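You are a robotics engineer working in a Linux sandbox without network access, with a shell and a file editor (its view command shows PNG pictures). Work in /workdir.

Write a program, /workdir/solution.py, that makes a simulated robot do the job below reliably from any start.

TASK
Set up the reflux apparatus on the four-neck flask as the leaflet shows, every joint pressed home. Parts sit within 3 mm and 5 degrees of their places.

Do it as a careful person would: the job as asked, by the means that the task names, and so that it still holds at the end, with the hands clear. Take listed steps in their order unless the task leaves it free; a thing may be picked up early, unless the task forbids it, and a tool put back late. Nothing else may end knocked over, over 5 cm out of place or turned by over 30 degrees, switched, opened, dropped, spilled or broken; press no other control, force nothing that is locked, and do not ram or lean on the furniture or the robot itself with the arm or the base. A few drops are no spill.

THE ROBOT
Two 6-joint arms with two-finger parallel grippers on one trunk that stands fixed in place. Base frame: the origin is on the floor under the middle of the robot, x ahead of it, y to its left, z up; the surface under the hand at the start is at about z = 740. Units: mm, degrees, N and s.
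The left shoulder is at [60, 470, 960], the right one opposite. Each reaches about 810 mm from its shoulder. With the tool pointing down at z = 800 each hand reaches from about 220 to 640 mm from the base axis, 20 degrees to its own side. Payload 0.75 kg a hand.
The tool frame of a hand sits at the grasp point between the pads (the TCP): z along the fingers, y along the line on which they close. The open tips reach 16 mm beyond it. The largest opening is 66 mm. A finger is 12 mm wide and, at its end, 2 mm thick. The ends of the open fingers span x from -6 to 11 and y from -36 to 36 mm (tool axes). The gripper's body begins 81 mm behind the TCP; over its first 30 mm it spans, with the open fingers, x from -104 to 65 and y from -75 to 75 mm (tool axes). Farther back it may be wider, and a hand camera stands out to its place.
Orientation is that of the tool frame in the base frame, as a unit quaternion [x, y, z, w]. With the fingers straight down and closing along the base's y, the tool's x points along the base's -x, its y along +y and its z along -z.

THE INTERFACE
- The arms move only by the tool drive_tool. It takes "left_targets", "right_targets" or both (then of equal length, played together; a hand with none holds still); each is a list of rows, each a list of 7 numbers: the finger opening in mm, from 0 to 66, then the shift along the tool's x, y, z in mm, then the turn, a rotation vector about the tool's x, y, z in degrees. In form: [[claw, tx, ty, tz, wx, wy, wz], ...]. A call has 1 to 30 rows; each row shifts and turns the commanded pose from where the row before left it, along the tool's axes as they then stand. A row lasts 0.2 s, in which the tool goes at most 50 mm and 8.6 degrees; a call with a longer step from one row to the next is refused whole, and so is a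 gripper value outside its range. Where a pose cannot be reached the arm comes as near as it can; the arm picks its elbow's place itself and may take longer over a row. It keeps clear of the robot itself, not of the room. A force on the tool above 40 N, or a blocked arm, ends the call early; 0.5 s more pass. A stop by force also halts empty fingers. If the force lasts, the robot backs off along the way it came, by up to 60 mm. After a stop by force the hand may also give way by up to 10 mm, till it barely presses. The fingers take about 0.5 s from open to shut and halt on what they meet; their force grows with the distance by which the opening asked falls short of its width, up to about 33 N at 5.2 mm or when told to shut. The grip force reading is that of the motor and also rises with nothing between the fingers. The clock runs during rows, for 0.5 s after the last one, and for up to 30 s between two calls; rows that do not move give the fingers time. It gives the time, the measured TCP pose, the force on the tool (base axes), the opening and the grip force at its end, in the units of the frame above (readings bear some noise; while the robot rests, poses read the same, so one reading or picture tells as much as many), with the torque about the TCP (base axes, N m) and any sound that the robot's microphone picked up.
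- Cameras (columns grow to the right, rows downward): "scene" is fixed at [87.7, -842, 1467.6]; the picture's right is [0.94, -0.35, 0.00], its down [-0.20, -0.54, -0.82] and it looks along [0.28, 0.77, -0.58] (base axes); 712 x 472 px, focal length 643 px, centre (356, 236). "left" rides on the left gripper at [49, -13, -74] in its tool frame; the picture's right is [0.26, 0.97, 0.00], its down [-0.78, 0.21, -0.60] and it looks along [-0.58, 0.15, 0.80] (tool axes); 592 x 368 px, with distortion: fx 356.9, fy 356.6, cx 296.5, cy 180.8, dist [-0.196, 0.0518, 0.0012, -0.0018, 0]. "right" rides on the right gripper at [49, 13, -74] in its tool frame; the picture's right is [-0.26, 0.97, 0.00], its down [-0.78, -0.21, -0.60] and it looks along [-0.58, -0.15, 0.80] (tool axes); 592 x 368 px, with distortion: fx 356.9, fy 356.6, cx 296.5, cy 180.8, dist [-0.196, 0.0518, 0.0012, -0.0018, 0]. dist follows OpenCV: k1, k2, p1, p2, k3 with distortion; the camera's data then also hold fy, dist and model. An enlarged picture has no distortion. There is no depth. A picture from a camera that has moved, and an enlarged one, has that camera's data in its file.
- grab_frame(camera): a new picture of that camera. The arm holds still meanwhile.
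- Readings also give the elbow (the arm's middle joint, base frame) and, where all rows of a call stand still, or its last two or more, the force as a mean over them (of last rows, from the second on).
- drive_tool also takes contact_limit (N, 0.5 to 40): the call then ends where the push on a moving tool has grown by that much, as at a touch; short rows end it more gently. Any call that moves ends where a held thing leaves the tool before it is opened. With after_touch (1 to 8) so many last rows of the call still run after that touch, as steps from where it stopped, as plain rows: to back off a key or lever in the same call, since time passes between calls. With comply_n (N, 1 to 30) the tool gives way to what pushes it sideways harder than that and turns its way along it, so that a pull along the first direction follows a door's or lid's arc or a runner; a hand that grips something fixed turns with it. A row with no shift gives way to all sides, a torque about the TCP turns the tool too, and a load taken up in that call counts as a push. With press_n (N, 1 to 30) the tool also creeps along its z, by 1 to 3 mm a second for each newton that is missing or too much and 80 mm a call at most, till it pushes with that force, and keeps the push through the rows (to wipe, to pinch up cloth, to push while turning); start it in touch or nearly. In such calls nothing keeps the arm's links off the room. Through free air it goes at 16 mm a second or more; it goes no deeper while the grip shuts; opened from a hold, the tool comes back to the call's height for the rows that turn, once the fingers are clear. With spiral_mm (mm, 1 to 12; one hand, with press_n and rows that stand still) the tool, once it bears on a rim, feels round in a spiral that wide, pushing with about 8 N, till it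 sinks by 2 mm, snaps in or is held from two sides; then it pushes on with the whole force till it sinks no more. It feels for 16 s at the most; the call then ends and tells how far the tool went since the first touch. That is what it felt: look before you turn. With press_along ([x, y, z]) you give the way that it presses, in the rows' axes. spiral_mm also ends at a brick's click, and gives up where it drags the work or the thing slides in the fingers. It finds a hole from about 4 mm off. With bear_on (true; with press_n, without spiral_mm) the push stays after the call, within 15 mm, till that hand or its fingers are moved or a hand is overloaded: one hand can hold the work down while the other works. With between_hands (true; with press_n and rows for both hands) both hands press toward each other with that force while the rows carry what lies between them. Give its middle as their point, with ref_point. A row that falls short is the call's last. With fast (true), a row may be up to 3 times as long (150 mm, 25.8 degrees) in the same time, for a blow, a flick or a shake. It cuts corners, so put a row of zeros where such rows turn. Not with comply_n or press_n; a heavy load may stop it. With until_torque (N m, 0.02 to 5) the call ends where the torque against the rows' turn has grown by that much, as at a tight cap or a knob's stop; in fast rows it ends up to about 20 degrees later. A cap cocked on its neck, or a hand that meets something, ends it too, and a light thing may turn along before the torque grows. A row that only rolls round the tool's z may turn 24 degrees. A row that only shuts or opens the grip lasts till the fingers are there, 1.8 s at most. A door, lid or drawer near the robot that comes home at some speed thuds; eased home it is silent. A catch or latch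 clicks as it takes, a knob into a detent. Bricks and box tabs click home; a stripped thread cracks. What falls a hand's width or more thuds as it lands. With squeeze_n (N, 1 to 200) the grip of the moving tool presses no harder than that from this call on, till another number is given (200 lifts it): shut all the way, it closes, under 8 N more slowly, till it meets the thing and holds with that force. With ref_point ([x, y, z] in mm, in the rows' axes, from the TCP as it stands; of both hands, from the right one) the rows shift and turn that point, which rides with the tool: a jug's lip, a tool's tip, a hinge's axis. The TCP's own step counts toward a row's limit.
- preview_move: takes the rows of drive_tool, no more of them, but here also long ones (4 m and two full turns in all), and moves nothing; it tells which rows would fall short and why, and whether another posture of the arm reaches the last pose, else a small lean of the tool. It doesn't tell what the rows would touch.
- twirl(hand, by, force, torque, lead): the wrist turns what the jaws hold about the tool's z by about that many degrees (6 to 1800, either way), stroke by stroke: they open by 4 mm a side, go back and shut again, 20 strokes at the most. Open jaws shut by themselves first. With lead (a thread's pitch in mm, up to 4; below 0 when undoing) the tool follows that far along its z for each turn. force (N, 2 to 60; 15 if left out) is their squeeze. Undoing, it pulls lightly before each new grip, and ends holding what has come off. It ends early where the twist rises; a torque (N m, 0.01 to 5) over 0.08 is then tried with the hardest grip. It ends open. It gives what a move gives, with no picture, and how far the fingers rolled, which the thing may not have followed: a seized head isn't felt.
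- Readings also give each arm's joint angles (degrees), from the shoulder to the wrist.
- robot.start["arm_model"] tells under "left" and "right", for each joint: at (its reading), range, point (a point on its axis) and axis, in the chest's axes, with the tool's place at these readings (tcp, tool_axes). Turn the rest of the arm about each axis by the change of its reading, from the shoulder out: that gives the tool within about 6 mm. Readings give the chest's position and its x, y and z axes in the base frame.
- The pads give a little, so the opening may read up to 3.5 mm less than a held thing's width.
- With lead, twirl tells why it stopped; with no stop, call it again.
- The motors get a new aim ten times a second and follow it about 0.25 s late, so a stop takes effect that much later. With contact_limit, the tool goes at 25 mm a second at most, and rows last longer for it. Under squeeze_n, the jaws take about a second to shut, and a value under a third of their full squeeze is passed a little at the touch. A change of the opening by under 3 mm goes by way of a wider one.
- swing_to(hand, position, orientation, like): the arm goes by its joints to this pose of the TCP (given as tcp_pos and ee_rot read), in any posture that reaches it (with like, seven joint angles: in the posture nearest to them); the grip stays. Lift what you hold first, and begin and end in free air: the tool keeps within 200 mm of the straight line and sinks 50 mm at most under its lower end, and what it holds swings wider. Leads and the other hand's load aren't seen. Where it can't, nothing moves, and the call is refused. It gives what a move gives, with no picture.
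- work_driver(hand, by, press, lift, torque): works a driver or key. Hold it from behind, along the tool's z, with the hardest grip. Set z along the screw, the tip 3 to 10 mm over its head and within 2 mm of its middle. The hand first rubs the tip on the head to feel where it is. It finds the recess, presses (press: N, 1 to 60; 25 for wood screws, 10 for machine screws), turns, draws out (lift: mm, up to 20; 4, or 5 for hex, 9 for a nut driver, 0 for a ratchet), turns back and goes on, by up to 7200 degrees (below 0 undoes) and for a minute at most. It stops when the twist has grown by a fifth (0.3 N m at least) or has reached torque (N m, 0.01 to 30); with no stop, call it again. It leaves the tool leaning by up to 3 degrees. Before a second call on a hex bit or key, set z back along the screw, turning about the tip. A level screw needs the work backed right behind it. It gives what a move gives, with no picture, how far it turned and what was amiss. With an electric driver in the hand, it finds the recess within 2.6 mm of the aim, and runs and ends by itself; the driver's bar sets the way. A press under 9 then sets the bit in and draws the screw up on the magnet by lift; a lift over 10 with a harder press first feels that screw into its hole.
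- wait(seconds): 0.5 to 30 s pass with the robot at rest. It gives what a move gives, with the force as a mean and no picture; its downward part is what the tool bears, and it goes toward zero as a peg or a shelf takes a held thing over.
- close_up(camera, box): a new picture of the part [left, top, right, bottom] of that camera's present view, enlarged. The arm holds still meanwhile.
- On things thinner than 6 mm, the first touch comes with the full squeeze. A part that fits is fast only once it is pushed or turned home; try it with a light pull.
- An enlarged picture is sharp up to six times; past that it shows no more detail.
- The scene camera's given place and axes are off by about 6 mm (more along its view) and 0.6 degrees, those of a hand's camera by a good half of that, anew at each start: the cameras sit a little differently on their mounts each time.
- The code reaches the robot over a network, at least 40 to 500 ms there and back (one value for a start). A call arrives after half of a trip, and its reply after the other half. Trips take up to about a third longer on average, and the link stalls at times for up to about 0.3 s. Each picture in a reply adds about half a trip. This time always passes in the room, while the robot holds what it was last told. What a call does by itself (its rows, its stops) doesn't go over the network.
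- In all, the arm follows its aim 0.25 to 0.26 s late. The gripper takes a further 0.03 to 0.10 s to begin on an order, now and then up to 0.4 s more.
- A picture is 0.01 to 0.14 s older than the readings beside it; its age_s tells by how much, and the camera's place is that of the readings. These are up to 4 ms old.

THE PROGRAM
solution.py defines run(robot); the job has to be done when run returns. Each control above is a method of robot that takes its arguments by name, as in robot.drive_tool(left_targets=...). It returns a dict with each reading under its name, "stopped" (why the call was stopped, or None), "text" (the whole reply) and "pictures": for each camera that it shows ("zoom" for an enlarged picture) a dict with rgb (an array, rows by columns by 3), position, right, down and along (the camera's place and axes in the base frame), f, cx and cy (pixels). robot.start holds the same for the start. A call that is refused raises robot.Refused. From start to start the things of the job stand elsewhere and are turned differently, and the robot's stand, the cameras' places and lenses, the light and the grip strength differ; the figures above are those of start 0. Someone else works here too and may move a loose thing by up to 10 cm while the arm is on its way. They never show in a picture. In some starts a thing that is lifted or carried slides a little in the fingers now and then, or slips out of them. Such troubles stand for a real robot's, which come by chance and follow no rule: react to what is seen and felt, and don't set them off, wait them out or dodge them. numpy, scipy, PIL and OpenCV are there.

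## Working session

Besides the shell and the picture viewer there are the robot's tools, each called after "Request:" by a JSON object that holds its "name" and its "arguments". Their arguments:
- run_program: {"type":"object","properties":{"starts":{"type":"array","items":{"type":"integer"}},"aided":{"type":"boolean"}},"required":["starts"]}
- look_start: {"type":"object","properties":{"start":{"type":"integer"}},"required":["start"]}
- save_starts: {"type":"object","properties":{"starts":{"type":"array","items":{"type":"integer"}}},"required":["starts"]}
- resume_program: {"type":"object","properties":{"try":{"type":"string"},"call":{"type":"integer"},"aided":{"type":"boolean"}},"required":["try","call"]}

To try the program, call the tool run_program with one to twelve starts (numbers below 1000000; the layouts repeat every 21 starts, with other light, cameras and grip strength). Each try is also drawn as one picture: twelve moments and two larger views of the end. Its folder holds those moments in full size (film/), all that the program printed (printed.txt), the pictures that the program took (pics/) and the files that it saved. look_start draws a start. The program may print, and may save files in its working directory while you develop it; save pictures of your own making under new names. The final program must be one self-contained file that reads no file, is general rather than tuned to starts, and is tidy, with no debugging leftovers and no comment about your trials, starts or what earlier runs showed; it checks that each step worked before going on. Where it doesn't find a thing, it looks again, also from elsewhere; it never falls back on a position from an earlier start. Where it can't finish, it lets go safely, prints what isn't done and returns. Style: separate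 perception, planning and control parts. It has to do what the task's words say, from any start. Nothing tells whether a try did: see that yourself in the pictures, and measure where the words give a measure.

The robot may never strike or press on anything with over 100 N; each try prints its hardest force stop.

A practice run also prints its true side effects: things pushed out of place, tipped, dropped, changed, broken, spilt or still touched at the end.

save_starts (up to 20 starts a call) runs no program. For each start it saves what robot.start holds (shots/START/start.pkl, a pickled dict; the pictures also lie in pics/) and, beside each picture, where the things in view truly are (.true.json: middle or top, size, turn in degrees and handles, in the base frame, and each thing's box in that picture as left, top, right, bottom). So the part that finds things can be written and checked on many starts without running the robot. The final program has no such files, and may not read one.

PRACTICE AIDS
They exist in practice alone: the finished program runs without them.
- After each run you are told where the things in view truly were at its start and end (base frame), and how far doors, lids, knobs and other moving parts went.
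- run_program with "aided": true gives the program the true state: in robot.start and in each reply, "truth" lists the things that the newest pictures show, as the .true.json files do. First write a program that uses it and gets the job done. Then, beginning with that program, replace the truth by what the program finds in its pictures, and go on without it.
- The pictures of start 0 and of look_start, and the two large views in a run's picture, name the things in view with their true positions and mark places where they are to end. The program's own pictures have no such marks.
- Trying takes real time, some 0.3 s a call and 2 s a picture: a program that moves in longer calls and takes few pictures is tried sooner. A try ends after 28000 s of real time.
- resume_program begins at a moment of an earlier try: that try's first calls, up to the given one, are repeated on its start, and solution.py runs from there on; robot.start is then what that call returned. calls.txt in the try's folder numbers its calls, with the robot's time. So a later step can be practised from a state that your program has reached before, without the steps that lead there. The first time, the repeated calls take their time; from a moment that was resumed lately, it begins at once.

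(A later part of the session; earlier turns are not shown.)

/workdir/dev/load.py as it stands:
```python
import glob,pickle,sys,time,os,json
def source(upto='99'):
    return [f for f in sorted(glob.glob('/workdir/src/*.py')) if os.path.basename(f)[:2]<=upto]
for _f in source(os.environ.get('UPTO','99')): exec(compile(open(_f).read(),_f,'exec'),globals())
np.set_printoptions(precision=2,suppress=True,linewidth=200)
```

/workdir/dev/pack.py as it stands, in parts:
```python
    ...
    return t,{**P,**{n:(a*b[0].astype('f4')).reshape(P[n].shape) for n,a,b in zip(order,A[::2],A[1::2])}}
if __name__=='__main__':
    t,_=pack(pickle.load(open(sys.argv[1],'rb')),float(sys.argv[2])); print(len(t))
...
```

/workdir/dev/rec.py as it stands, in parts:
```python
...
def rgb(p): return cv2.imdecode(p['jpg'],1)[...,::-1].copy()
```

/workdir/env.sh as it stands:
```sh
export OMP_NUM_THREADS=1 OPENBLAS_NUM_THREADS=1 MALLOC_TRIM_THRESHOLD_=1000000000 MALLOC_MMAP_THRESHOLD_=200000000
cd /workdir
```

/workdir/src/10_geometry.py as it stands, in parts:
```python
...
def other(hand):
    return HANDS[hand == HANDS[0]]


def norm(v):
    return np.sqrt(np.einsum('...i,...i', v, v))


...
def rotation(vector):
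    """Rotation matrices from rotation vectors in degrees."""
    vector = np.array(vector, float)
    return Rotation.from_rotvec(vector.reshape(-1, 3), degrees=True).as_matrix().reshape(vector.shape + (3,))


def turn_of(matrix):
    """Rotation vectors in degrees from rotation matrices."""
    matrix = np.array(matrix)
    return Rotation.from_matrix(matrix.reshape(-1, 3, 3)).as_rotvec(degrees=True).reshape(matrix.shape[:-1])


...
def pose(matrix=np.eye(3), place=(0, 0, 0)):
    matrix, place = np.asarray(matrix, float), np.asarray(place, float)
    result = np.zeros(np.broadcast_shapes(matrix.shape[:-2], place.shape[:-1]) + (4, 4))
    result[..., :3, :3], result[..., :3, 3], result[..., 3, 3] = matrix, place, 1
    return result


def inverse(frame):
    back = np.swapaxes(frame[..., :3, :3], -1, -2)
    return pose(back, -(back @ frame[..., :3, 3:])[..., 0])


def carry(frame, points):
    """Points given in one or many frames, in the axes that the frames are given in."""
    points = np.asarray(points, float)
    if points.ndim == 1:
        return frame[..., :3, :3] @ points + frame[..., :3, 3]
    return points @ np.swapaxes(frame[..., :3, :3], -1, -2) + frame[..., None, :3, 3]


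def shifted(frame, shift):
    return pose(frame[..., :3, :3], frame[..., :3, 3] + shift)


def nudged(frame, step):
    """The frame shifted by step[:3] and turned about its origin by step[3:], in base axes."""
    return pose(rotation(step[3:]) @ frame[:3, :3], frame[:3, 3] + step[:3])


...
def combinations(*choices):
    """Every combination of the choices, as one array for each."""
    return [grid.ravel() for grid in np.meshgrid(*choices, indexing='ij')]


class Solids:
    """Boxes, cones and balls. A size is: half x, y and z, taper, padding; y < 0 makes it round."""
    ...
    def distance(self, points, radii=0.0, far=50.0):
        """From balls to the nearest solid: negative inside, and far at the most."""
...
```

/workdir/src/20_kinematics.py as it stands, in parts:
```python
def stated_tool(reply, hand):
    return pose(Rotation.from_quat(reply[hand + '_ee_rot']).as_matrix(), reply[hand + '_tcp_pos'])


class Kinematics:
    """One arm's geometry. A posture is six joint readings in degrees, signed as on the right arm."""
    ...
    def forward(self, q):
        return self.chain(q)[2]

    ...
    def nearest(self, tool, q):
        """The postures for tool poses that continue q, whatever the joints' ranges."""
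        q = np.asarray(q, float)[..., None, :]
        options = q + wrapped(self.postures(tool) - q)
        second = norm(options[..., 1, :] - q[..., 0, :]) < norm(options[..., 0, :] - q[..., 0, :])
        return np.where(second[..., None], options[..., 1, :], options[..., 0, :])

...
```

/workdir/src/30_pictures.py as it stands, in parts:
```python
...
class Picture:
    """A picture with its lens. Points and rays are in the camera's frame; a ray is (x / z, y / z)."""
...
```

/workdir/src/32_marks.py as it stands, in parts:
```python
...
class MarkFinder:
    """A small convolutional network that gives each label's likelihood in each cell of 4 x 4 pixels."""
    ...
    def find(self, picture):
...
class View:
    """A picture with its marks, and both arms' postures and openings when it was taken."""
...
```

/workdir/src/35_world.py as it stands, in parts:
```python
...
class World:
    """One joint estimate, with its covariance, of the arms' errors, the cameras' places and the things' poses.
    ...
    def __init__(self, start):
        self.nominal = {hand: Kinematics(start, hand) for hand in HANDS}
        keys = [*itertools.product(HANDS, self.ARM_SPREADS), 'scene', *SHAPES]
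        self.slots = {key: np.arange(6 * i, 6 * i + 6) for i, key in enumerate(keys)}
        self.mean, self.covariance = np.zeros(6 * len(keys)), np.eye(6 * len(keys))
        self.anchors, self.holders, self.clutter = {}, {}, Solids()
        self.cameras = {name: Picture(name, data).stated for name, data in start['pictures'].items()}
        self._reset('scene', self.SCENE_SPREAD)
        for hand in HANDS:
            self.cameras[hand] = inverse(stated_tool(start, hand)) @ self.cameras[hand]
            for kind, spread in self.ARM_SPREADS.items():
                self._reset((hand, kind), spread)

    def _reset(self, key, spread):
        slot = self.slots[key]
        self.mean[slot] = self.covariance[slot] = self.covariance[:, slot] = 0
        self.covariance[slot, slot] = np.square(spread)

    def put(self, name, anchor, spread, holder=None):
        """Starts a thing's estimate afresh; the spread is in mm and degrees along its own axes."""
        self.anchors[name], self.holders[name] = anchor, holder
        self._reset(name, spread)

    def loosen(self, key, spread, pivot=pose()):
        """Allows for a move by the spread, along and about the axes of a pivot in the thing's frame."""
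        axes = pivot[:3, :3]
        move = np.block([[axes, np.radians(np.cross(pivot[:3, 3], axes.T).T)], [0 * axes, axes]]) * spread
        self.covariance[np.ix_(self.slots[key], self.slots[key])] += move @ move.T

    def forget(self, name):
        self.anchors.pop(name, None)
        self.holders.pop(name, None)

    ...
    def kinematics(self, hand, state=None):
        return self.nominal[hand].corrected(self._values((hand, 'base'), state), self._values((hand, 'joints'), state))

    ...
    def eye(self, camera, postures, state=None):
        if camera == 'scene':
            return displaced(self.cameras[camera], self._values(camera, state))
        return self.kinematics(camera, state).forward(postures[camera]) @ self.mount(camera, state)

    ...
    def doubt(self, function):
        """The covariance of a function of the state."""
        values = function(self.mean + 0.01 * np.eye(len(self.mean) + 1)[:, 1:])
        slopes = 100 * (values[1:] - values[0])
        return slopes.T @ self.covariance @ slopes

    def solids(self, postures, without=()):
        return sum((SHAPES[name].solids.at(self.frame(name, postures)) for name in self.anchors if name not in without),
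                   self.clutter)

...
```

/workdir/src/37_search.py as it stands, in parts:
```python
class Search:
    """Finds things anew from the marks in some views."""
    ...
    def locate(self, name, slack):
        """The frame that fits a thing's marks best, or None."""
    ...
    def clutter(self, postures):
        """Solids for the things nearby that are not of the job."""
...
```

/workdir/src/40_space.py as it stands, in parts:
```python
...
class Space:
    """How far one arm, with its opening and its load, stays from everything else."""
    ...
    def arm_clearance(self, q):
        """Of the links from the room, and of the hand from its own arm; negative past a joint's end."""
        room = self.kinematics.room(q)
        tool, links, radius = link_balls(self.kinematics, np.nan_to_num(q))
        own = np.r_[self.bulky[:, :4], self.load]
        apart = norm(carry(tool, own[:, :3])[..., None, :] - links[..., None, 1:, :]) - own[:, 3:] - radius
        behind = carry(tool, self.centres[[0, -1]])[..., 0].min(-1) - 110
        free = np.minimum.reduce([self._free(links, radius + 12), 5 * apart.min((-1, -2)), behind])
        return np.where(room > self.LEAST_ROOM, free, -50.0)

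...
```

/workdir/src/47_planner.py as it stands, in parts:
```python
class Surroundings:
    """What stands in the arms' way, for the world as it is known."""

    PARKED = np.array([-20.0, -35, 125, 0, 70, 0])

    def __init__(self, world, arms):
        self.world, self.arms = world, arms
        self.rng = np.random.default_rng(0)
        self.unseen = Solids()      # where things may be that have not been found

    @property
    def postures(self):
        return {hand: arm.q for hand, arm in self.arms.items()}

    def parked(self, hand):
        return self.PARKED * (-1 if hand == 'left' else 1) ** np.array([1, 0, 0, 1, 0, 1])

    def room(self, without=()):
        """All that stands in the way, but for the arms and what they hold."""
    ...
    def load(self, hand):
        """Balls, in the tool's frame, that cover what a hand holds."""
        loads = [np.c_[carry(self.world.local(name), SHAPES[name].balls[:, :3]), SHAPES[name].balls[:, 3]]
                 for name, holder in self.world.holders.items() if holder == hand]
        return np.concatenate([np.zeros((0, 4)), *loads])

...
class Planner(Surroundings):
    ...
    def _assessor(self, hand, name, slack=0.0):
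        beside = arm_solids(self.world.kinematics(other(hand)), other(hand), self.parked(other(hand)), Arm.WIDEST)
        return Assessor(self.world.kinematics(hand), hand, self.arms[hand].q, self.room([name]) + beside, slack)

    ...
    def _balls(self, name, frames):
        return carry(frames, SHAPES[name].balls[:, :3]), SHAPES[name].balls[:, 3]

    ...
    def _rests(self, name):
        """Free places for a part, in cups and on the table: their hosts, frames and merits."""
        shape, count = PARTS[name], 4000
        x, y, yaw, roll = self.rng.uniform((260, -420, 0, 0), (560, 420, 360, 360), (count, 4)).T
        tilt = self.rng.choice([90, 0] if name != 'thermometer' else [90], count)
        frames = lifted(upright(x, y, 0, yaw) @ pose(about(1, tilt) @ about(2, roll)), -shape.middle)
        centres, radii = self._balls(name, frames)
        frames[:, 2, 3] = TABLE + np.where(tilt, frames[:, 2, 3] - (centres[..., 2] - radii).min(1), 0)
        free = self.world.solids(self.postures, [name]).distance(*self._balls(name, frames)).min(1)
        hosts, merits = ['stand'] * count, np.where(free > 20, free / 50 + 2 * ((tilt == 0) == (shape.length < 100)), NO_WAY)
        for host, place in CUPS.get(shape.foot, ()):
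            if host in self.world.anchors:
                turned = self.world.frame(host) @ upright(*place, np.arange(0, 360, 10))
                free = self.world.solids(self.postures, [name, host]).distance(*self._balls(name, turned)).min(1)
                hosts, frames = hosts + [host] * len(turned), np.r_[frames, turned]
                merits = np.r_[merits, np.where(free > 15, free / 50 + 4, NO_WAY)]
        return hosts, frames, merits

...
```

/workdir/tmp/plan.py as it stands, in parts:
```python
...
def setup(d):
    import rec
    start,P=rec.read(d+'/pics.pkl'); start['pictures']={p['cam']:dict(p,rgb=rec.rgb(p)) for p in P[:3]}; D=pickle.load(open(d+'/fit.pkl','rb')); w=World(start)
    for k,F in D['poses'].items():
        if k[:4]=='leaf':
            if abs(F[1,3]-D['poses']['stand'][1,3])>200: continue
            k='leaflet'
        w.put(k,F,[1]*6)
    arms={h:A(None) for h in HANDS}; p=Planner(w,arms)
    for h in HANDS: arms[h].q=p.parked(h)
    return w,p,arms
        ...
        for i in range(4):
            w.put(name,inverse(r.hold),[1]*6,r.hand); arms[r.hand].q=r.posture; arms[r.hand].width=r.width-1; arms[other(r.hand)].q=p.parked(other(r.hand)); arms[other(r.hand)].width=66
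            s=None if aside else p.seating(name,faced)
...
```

View /workdir/start0/pics/000_scene.png

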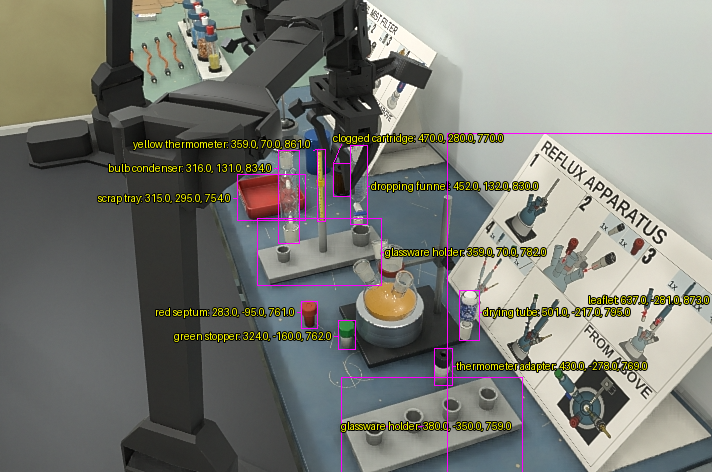

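```bash
. /workdir/env.sh; python3 - <<'E'
s=open('src/47_planner.py').read()
s=s.replace("""    PARKED = np.array([-20.0, -35, 125, 0, 70, 0])
""","""    # Out of the other arm's way, and out of the scene camera's view of the table.
    PARKED = {'left': np.array([10.0, -35, 125, 0, 70, 0]), 'right': np.array([82.0, -35, 125, 0, 70, 0])}
""")
s=s.replace('''    def parked(self, hand):
        return self.PARKED * (-1 if hand == 'left' else 1) ** np.array([1, 0, 0, 1, 0, 1])

''','')
s=s.replace("self.parked(other(hand))","self.PARKED[other(hand)]")
s=s.replace('''        x, y, yaw, roll = self.rng.uniform((260, -420, 0, 0), (560, 420, 360, 360), (count, 4)).T
''','''        x, y, yaw, roll, fall = self.rng.uniform((260, -420, 0, 0, 0), (560, 420, 360, 360, 6), (count, 5)).T
''')
s=s.replace("frames[:, 2, 3] - (centres[..., 2] - radii).min(1), 0)","frames[:, 2, 3] - (centres[..., 2] - radii).min(1) + fall, 0)")
s=s.replace('''        hosts, merits = ['stand'] * count, np.where(free > 20, free / 50 + 2 * ((tilt == 0) == (shape.length < 100)), NO_WAY)
''','''        steady = np.where(tilt, 1 - fall / 4, 2 if shape.length < 100 else -1)
        hosts, merits = ['stand'] * count, np.where(free > 20, free / 50 + steady, NO_WAY)
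''')
open('src/47_planner.py','w').write(s)
s=open('src/40_space.py').read()
s=s.replace("""        behind = carry(tool, self.centres[[0, -1]])[..., 0].min(-1) - 110
""","""        behind = carry(tool, self.centres[[0, -1]])[..., 0].min(-1) - 40
""")
open('src/40_space.py','w').write(s)
s=open('tmp/plan.py').read()
s=s.replace("p.parked(h)","p.PARKED[h]").replace("p.parked(other(r.hand))","p.PARKED[other(r.hand)]")
open('tmp/plan.py','w').write(s)
E
cat > src/60_arm.py <<'E'
# --------------------------------------------------------------------------
# Control
# --------------------------------------------------------------------------
class Setback(Exception):
    """A step did not come out as it was meant to."""


class Body:
    """The robot with both its arms, and the sounds that it has heard."""

    def __init__(self, robot):
        self.robot, self.sounds = robot, []
        self.arms = {hand: Arm(self, hand) for hand in HANDS}

    def call(self, control, **arguments):
        try:
            reply = getattr(self.robot, control)(**arguments)
        except self.robot.Refused as refusal:
            raise Setback(f'{control} was refused: {refusal}') from refusal
        for hand, arm in self.arms.items():
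            if hand + '_tcp_pos' in reply:
                arm.read(reply)
        for heard in re.findall('^heard:(.*)', reply.get('text', ''), re.MULTILINE):
            self.sounds += re.findall('[a-z]+', heard)
        return reply


class Arm:
    """Drives one arm by its joints, making up for their sag and their friction."""

    SAG = np.array([0, 0.16, 0.15, 0.5, 0.35, 0.5])             # degrees for each N m of weight
    FRICTION = np.array([0.33, 0.25, 0.47, 0.12, 0.04, 0.12])   # degrees
    LOADED_FRICTION = np.array([0, 0.055, 0, 0, 0, 0])          # degrees for each N m
    WIDEST = 66.0

    def __init__(self, body, hand):
        self.body, self.hand = body, hand
        self.kinematics = Kinematics(body.robot.start, hand)
        self.side = np.zeros(6)         # the way that each joint moved last
        self.claw = self.WIDEST
        self.read(body.robot.start)
        self.aim = self.q + self._lead(self.q)

    def read(self, reply):
        self.q, self.width = self.kinematics.read(reply, self.hand), reply[self.hand + '_grip_width']

    def _lead(self, q):
        """How far the command has to lie ahead of joints that move the way they last did."""
        loads = self.kinematics.loads(q)
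        return -self.SAG * loads + (self.FRICTION + self.LOADED_FRICTION * np.abs(loads)) * self.side

    def _rows(self, aims):
        """Rows from the present command through the aims, rounded as the robot rounds them."""
        rows, last, commanded = [], self.aim, self.kinematics.forward(self.aim)
        for aim in aims:
            step = gap(self.kinematics.forward(last), self.kinematics.forward(aim))
            count = int(max(norm(step[:3]) / 47, norm(step[3:]) / 8.2)) + 1
            for share in np.arange(1, count + 1) / count:
                move = inverse(commanded) @ self.kinematics.forward(last + share * (aim - last))
                shift, turn = move[:3, 3].round(1), turn_of(move[:3, :3]).round(2)
                commanded = commanded @ pose(rotation(turn), shift)
                rows.append([float(value) for value in (self.claw, *shift, *turn)])
            last = aim
        return rows

    def _send(self, aims):
        rows = self._rows(aims)
        for first in range(0, len(rows), 30):
            reply = self.body.call('drive_tool', **{self.hand + '_targets': rows[first:first + 30]})
            if reply['stopped']:
                self.aim, self.side = self.q.copy(), np.zeros(6)
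                raise Setback(f"the {self.hand} arm was stopped: {reply['stopped']}")
        self.aim = aims[-1]

    def follow(self, path, free=True):
        """Goes by way of these postures. In free air, what is missed corrects the reckoned command."""
        if not (self.kinematics.room(np.array(path)) > 0.5).all():
            raise Setback(f'the {self.hand} arm cannot reach there')
        aims, travel = [], np.abs(path[-1] - self.q).max()
        for q, step in zip(path, np.diff(np.r_[[self.q], path], axis=0)):
            self.side = np.where(np.abs(step) > 0.01, np.sign(step), self.side)
            aims.append(q + self._lead(q))
        self._send(aims)
        miss = self.q - path[-1]
        if free:
            self.aim = self.aim + miss * min(1.0, 0.5 + travel / 10)
        if np.abs(miss).max() > 6:
            raise Setback(f'the {self.hand} arm did not get where it was sent')

    def travel(self, corners, speed=1.0):
        """Goes along straight lines between postures, easing into and out of each call."""
        fine = [self.q]
        for a, b in zip([self.q, *corners], corners):
            count = int(np.abs(b - a).max()) + 1
            fine += list(a + (b - a) * np.arange(1, count + 1)[:, None] / count)
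        fine = np.array(fine)
        steps = gap(self.kinematics.forward(fine[:-1]), self.kinematics.forward(fine[1:]))
        times = np.maximum.reduce([norm(steps[:, :3]) / 36, norm(steps[:, 3:]) / 7, np.abs(np.diff(fine, axis=0)).max(1) / 8])
        clock = np.r_[0, np.cumsum(times / speed + 1e-6)]
        halts = clock[np.abs(fine[:, 4]) > Space.SINGULAR + 6]
        legs = np.linspace(0, clock[-1], int(clock[-1] / 20) + 2)
        legs[1:-1] = [halts[np.abs(halts - moment).argmin()] if len(halts) else moment for moment in legs[1:-1]]
        for begin, end in itertools.pairwise(np.unique(legs)):
            count = int(end - begin) + 4
            pace = np.minimum(np.minimum(np.arange(count) + 1, count - np.arange(count)) / 4, 1)
            moments = begin + (end - begin) * np.cumsum(pace) / pace.sum()
            self.follow(np.stack([np.interp(moments, clock, angles) for angles in fine.T], 1))

    def line(self, kinematics, tool, pace=12.0, free=True):
        """Goes straight to a pose of the tool, as the given kinematics has it, at some mm a row."""
        here = kinematics.forward(self.q)
        step, path = gap(here, tool), [self.q]
        count = int(max(norm(step[:3]) / pace, norm(step[3:]) / 4)) + 2
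        for share in np.arange(1, count + 1) / count:
            path.append(kinematics.nearest(nudged(here, step * share ** 2 * (3 - 2 * share)), path[-1]))
        self.follow(path[1:], free)

    def edge(self, kinematics, tool, point, free=True):
        """A small move that brings a point of the tool to its place, without reversing a stiff joint for a trifle."""
        def apart(start, end):
            return np.concatenate([carry(end, point) - carry(start, point), gap(start, end)[..., 3:]], -1)

        here = kinematics.forward(self.q)
        slopes, wanted = 100 * apart(here, kinematics.forward(self.q + 0.01 * np.eye(6))).T, apart(here, tool)
        used = np.ones(6, bool)
        for _ in range(4):
            step = np.zeros(6)
            step[used] = np.linalg.lstsq(slopes[:, used], wanted, rcond=0.003)[0]
            used[:3] &= ~((step * self.side < 0) & (np.abs(step) < 0.35))[:3]
        self.follow([self.q + share * step for share in (0.6, 1)], free)

    def relax(self):
        """Takes off the push on whatever the tool touches."""
        self.side = np.zeros(6)
        self._send([self.q + self._lead(self.q)])

    def grip(self, opening):
        self.claw = float(np.clip(opening, 0, self.WIDEST))
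        self._send([self.aim] * 3)
E
cat > src/38_watch.py <<'E'
class Watch:
    """Takes pictures, and keeps the world's estimate in step with them."""

    SCALE = 2.3                                 # pixels for each mm that an enlarged picture should have
    CREEP = (0.03, 0.03, 0.03, 0.06, 0.06, 0.06)    # degrees by which the joints' errors differ between postures
    FOUND = {True: (4, 4, 4, 4, 4, 12), False: (6, 6, 0.5, 0.1, 0.1, 3)}    # spread of a part, or of furniture

    def __init__(self, body):
        start = body.robot.start
        self.body, self.world, self.finder = body, World(start), MarkFinder()
        self.lenses = {camera: Picture(camera, data) for camera, data in start['pictures'].items()}

    @property
    def postures(self):
        return {hand: arm.q for hand, arm in self.body.arms.items()}

    def _view(self, picture):
        openings = {hand: arm.width for hand, arm in self.body.arms.items()}
        return View(picture, self.finder.find(picture), self.postures, openings)

    def first_views(self):
        return [self._view(picture) for picture in self.lenses.values()]

    def _box(self, camera, points, margin):
        """The part of a camera's view that holds the points and is worth enlarging, or None."""
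        lens, seen = self.lenses[camera], carry(inverse(self.world.eye(camera, self.postures)), points)
        pixels, scale = np.clip(lens.pixels(seen), 0, lens.size), lens.focal[0] / max(seen[:, 2].mean(), 1)
        zoom = min(*lens.size / (np.ptp(pixels, axis=0) + 2 * margin * scale), self.SCALE / scale, 6)
        half = lens.size / zoom / 2
        middle = np.clip((pixels.min(0) + pixels.max(0)) / 2, half, lens.size - half)
        return [float(edge) for edge in (*middle - half, *middle + half)] if zoom > 1.25 else None

    def take(self, camera, points=None, margin=30.0):
        """A view from a camera, enlarged about the points if any are given."""
        box = None if points is None else self._box(camera, points, margin)
        if box:
            return self._view(Picture(camera, self.body.call('close_up', camera=camera, box=box)['pictures']['zoom']))
        return self._view(Picture(camera, self.body.call('grab_frame', camera=camera)['pictures'][camera]))

    def marks_of(self, *names):
        return np.concatenate([carry(self.world.frame(name, self.postures), SHAPES[name].mark_points) for name in names])

    def overview(self):
        """Enlarged views of the whole work place from the scene camera."""
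        middle = self.world.frame('stand')[1, 3] if 'stand' in self.world.anchors else -50
        bands = [np.transpose(combinations((260, 600), middle + np.array(span), (TABLE, TABLE + 150)))
                 for span in ((-330, -100), (-130, 100), (80, 380))]
        return [self.take('scene', corners, 0) for corners in bands]

    def absorb(self, views):
        for hand in HANDS:
            self.world.loosen((hand, 'joints'), self.CREEP)
        self.world.absorb(views)

    def evidence(self, name, views):
        return sum((np.array(self.world.evidence(name, view)) for view in views), np.zeros(3))

    def confirms(self, name, views):
        """Whether the views show a thing where it is thought to be."""
        due, shown, stray = self.evidence(name, views)
        return shown >= 2 and shown > 0.3 * due and shown >= stray

    def denies(self, name, views):
        """Whether the views show that a thing is not where it is thought to be."""
        due, shown, stray = self.evidence(name, views)
        return stray >= 2 + 2 * shown or (due >= 5 and shown == 0)

    def _place(self, names, views, slack):
        search = Search(self.world, views)
        for name in names:
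            frame = None if name in self.world.anchors else search.locate(name, slack)
            if frame is not None:
                self.world.put(name, frame, np.array(self.FOUND[name in PARTS]) * (slack / 4) ** 0.7)

    def recognise(self, views):
        """Places those things that the views show and that the world lacks."""
        lacking = [name for name in SHAPES if name not in self.world.anchors]
        self._place(lacking, views, 4.0)
        if any(name in self.world.anchors for name in lacking):
            self.absorb(views)
        for name in lacking:
            if name in self.world.anchors and sum(self.world.evidence(name, view)[1] >= 2 for view in views) < 2:
                self.world.forget(name)

    def take_stock(self, views):
        """Starts the estimate afresh from views of the whole work place, whose cameras are still in doubt."""
        world = self.world
        world.restart()
        for names, slack, edges in ((['stand'], 16.0, False), (SHAPES, 8.0, False), (SHAPES, 4.0, True)):
            world.widen()
            self._place(names, views, slack)
            if 'stand' not in world.anchors:
                return
            world.absorb(views, edges)
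            for name in [name for name in world.anchors if name != 'stand' and not self.confirms(name, views)]:
                world.forget(name)
        world.clutter = Search(world, views).clutter(self.postures)
E
python3 - <<'E'
s=open('src/35_world.py').read()
s=s.replace('''        self.anchors, self.holders, self.clutter = {}, {}, Solids()
        self.cameras = {name: Picture(name, data).stated for name, data in start['pictures'].items()}
        self._reset('scene', self.SCENE_SPREAD)
        for hand in HANDS:
            self.cameras[hand] = inverse(stated_tool(start, hand)) @ self.cameras[hand]
            for kind, spread in self.ARM_SPREADS.items():
                self._reset((hand, kind), spread)

    def _reset(self, key, spread):
        slot = self.slots[key]
        self.mean[slot] = self.covariance[slot] = self.covariance[:, slot] = 0
        self.covariance[slot, slot] = np.square(spread)
''','''        self.cameras = {name: Picture(name, data).stated for name, data in start['pictures'].items()}
        for hand in HANDS:
            self.cameras[hand] = inverse(stated_tool(start, hand)) @ self.cameras[hand]
        self.restart()

    def restart(self):
        self.anchors, self.holders, self.clutter = {}, {}, Solids()
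        self.spreads = np.ones(len(self.mean))
        self._reset('scene', self.SCENE_SPREAD)
        for hand, (kind, spread) in itertools.product(HANDS, self.ARM_SPREADS.items()):
            self._reset((hand, kind), spread)

    def widen(self):
        """Keeps the estimate but gives up the trust in it, so that the same views can be used again."""
        self.covariance = np.diag(self.spreads ** 2)

    def _reset(self, key, spread):
        slot = self.slots[key]
        self.mean[slot] = self.covariance[slot] = self.covariance[:, slot] = 0
        self.spreads[slot], self.covariance[slot, slot] = spread, np.square(spread)
''')
s=s.replace('''    def loosen(self, key, spread, pivot=pose()):
        """Allows for a move by the spread, along and about the axes of a pivot in the thing's frame."""''','''    def loosen(self, key, spread, pivot=pose()):
        """Allows for a change by the spread: for a thing, along and about the axes of a pivot in its frame."""''')
open('src/35_world.py','w').write(s)
E
grep recall tmp/a.log; python3 dev/pack.py nets/a.pkl 0.25; UPTO=60 python3 tmp/plan.py runs/018_start1009
```

```text
2000 355 0.747 recall 0.674 median 2.04 p90 4.33 false/pic 16.50
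4000 913 0.704 recall 0.739 median 1.97 p90 4.36 false/pic 17.71
6001 1459 0.676 recall 0.734 median 1.88 p90 4.21 false/pic 15.44
1009 55 [] funn l h127 a20 m8.0 REST stand [275. 125.] 1 True | ther l h107 a-55 m8.2 REST stand [226. 183.] 0 False | ther l h109 a-60 m18.6 >>r h164 a20 m6.3/6.3Traceback (most recent call last):
  File "/workdir/dev/pack.py", line 11, in <module>
    t,_=pack(pickle.load(open(sys.argv[1],'rb')),float(sys.argv[2])); print(len(t))
        ~~~~^^^^^^^^^^^^^^^^^^^^^^^^^^^^^^^^^^^^^^^^^^^^^^^^^^^^^^^^
  File "/workdir/dev/pack.py", line 6, in pack
    W=P[n]; k=3 if n[:3] in('ste','enc','dec') else 1; s=(np.sqrt((W*W).mean(0))*step*{'stem':.15,'out':.15,'hid':.2,'enc00':.4,'dec0':.4,'up0':.4,'down1':.4}.get(n,.7 if n[3]=='1' or n=='up1' else 1)).astype('f2')
                                                                                                                                                                           ~^^^
IndexError: string index out of range
```

```bash
. /workdir/env.sh; sed -i "s/n\[3\]=='1'/n[3:4]=='1'/" dev/pack.py; python3 dev/pack.py nets/a.pkl 0.25; python3 - <<'E'
s=open('src/47_planner.py').read()
s=s.replace('''        x, y, yaw, roll, fall = self.rng.uniform((260, -420, 0, 0, 0), (560, 420, 360, 360, 6), (count, 5)).T
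''','''        x, y, yaw, roll, fall = self.rng.uniform((-150, -380, 0, 0, 0), (110, 330, 360, 360, 6), (count, 5)).T
''')
s=s.replace('''        centres, radii = self._balls(name, frames)
        frames[:, 2, 3] = TABLE + np.where(tilt, frames[:, 2, 3] - (centres[..., 2] - radii).min(1) + fall, 0)
        free = self.world.solids(self.postures, [name]).distance(*self._balls(name, frames)).min(1)
''','''        centres, radii = self._balls(name, frames)
        frames[:, 2, 3] = np.where(tilt, frames[:, 2, 3] - (centres[..., 2] - radii).min(1) + fall, 0)
        frames = self.world.frame('stand') @ frames
        free = self.world.solids(self.postures, [name]).distance(*self._balls(name, frames)).min(1)
        free[centres[..., 0].min(1) < -165] = 0
''')
open('src/47_planner.py','w').write(s)
E
cat > tmp/stock.py <<'E'
import sys; sys.path.insert(0,'/workdir/dev')
from load import *
import rec
class R: pass
def views_of(w,P):
    out=[]
    for p in P:
        pic=Picture(p['cam'],dict(p,rgb=rec.rgb(p))); out.append(View(pic,w.finder.find(pic),{h:w.world.nominal[h].read(p['read'],h) for h in HANDS},{h:p['read'][h+'_grip_width'] for h in HANDS}))
    return out
def err(w,D):
    o=[]
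    for k in SHAPES:
        F=D['poses'].get(k) if k!='leaflet' else [F for n,F in D['poses'].items() if n[:4]=='leaf' and abs(F[1,3]-D['poses']['stand'][1,3])<200][0]
        if k not in w.anchors: o.append(k[:4]+' --'); continue
        E=w.frame(k); m=SHAPES[k].mark_points; a,b=carry(E,m),carry(F,m)
        e=norm(a[:,None]-b).min(1).max(); o.append('%s %.1f'%(k[:4],e))
    return ' '.join(o)
if __name__=='__main__':
  for d in sys.argv[1:]:
    start,P=rec.read(d+'/pics.pkl'); start['pictures']={p['cam']:dict(p,rgb=rec.rgb(p)) for p in P[:3]}; D=pickle.load(open(d+'/fit.pkl','rb'))
    r=R(); r.start=start; w=Watch(Body(r)); t0=time.process_time()
    n=[i for i,p in enumerate(P) if p['cam']=='scene' and p['box'] is None][2]
    V=views_of(w,P[:3]+P[6:n+1]); t1=time.process_time(); w.take_stock(V)
    print(d[-4:],len(V),'%.0f %.0f'%(t1-t0,time.process_time()-t1),err(w.world,D),len(w.world.clutter.sizes),flush=True)
E
python3 tmp/stock.py runs/018_start1008 runs/020_start102[04]
```

```text
261750
1008 12 1 8 adap 3.9 sept 3.9 cond 2.6 funn 3.0 dryi 4.9 stop 4.3 ther 7.5 stan 3.5 hold 3.3 rack 4.1 leaf 5.4 13
1020 12 1 10 adap 7.5 sept 6.2 cond 5.2 funn 6.6 dryi 7.0 stop 7.1 ther 5.5 stan 7.2 hold 5.6 rack 7.4 leaf -- 14
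1024 12 1 7 adap 2.5 sept 1.6 cond 2.2 funn 2.5 dryi 1.5 stop 2.1 ther 0.7 stan 1.2 hold 0.7 rack 1.8 leaf 3.6 15
```

```bash
. /workdir/env.sh; python3 - <<'E'
s=open('tmp/stock.py').read()
s=s.replace("E=w.frame(k); m=","E=shifted(w.frame(k),D['poses']['stand'][:3,3]-w.frame('stand')[:3,3]); m=")
s=s.replace("len(w.world.clutter.sizes),flush","[(*F[:2,3].round().astype(int).tolist(),int(z[2]*2),int(z[0])) for F,z in zip(w.world.clutter.frames,w.world.clutter.sizes) if abs(F[1,3])<650 and min(norm(F[:2,3]-t['centre'][:2]) for t in D['other'])>45],flush")
open('tmp/stock.py','w').write(s)
E
(python3 tmp/stock.py runs/018_start100* runs/019_start101[0-7] > tmp/p1.txt 2>&1 &) ; python3 tmp/stock.py runs/019_start1018 runs/020_start10*; sleep 8; cat tmp/p1.txt
```

```text
1018 12 1 5 adap 2.9 sept 3.2 cond 5.2 funn 1.8 dryi 1.4 stop 3.0 ther 5.8 stan 1.0 hold 1.9 rack -- leaf -- [(558, 301, 30, 42)]
1019 12 1 9 adap 16.6 sept 2.9 cond 2.0 funn 1.8 dryi 1.2 stop 1.3 ther 0.8 stan 1.9 hold 0.8 rack 1.7 leaf 4.0 []
1020 12 2 11 adap 1.4 sept 1.5 cond 1.9 funn 1.5 dryi 1.2 stop 1.5 ther 1.4 stan 0.8 hold 1.4 rack 1.2 leaf -- []
1021 12 1 8 adap 4.2 sept 1.5 cond 2.9 funn 1.2 dryi 43.8 stop 3.5 ther 2.0 stan 0.4 hold 1.1 rack 0.8 leaf 2.1 [(363, 375, 30, 88), (478, 403, 30, 42), (453, 376, 123, 42)]
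1022 12 1 8 adap 0.8 sept 1.1 cond 11.9 funn 2.2 dryi 3.1 stop 2.1 ther 1.9 stan 0.8 hold 1.4 rack 0.9 leaf 4.6 [(351, 429, 30, 88), (362, 399, 30, 88), (467, 587, 30, 42)]
1023 12 1 8 adap 1.0 sept 11.1 cond 1.1 funn 6.7 dryi 11.7 stop 1.1 ther 5.2 stan 0.3 hold 0.9 rack 0.4 leaf 2.6 []
1024 12 1 7 adap 1.4 sept 1.6 cond 2.2 funn 2.6 dryi 1.3 stop 1.2 ther 1.5 stan 0.2 hold 1.2 rack 0.8 leaf 2.5 [(524, 511, 30, 42), (541, 371, 30, 42)]
1025 12 1 6 adap 3.4 sept 2.2 cond 1.3 funn -- dryi 1.6 stop 3.2 ther 1.3 stan 1.2 hold 1.5 rack 1.5 leaf -- [(543, 425, 30, 42)]
1026 12 1 6 adap 2.5 sept 23.4 cond 5.8 funn 7.9 dryi 0.7 stop 2.0 ther 1.4 stan 1.1 hold 0.9 rack 2.5 leaf 2.9 [(401, 500, 30, 88), (476, 501, 126, 42), (465, 486, 185, 42)]
1027 12 1 5 adap 9.3 sept 0.4 cond 4.0 funn 3.4 dryi 21.3 stop 7.0 ther 6.7 stan 0.5 hold 2.0 rack -- leaf 3.4 [(576, 600, 132, 42)]
1008 12 1 8 adap 1.2 sept 1.7 cond 1.4 funn 1.7 dryi 2.7 stop 1.9 ther 7.6 stan 0.7 hold 1.2 rack 1.0 leaf 2.6 []
1009 12 1 8 adap 1.6 sept 1.8 cond 2.1 funn 1.9 dryi 1.9 stop 4.9 ther 0.7 stan 1.1 hold 1.2 rack -- leaf 3.0 [(361, 400, 30, 88), (491, 424, 30, 42), (478, 444, 30, 42)]
1010 12 1 6 adap 867.4 sept 1.0 cond 2.9 funn 3.3 dryi 7.8 stop 5.5 ther 2.0 stan 0.9 hold 1.8 rack -- leaf -- [(400, 377, 30, 88), (489, 368, 151, 42), (553, 402, 30, 42), (545, 383, 30, 42)]
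1011 12 2 8 adap 1.8 sept 2.5 cond 1.7 funn 1.2 dryi 1.7 stop 3.8 ther 2.1 stan 1.7 hold 1.5 rack 1.4 leaf 2.7 []
1012 12 1 8 adap 3.8 sept 0.8 cond 1.6 funn -- dryi 0.9 stop 3.8 ther 1.0 stan 0.9 hold 1.0 rack 0.4 leaf 2.0 [(399, 531, 30, 88)]
1013 12 1 7 adap 1.6 sept 2.0 cond 1.6 funn 4.6 dryi 1.7 stop 15.3 ther 1.7 stan 1.3 hold 1.6 rack 0.8 leaf -- [(388, 486, 30, 88)]
1014 12 1 9 adap 12.3 sept 1.2 cond 2.9 funn 1.4 dryi 2.6 stop 1.8 ther 3.6 stan 1.1 hold 1.2 rack 1.0 leaf 4.0 [(489, 589, 130, 42)]
1015 12 1 5 adap 1.4 sept 1.7 cond 2.1 funn -- dryi 2.4 stop 2.2 ther 2.9 stan 1.2 hold 2.5 rack 2.6 leaf -- []
1016 12 1 7 adap 1.2 sept 2.2 cond 2.3 funn 4.0 dryi 1.2 stop 1.0 ther 1.1 stan 0.6 hold 1.3 rack 1.2 leaf 2.7 [(380, 324, 30, 88), (575, 406, 97, 42)]
1017 12 1 8 adap 1.3 sept 0.7 cond 0.3 funn 6.4 dryi 1.7 stop 2.5 ther 1.0 stan 1.3 hold 1.0 rack 0.6 leaf 3.2 [(521, 366, 104, 42)]
```

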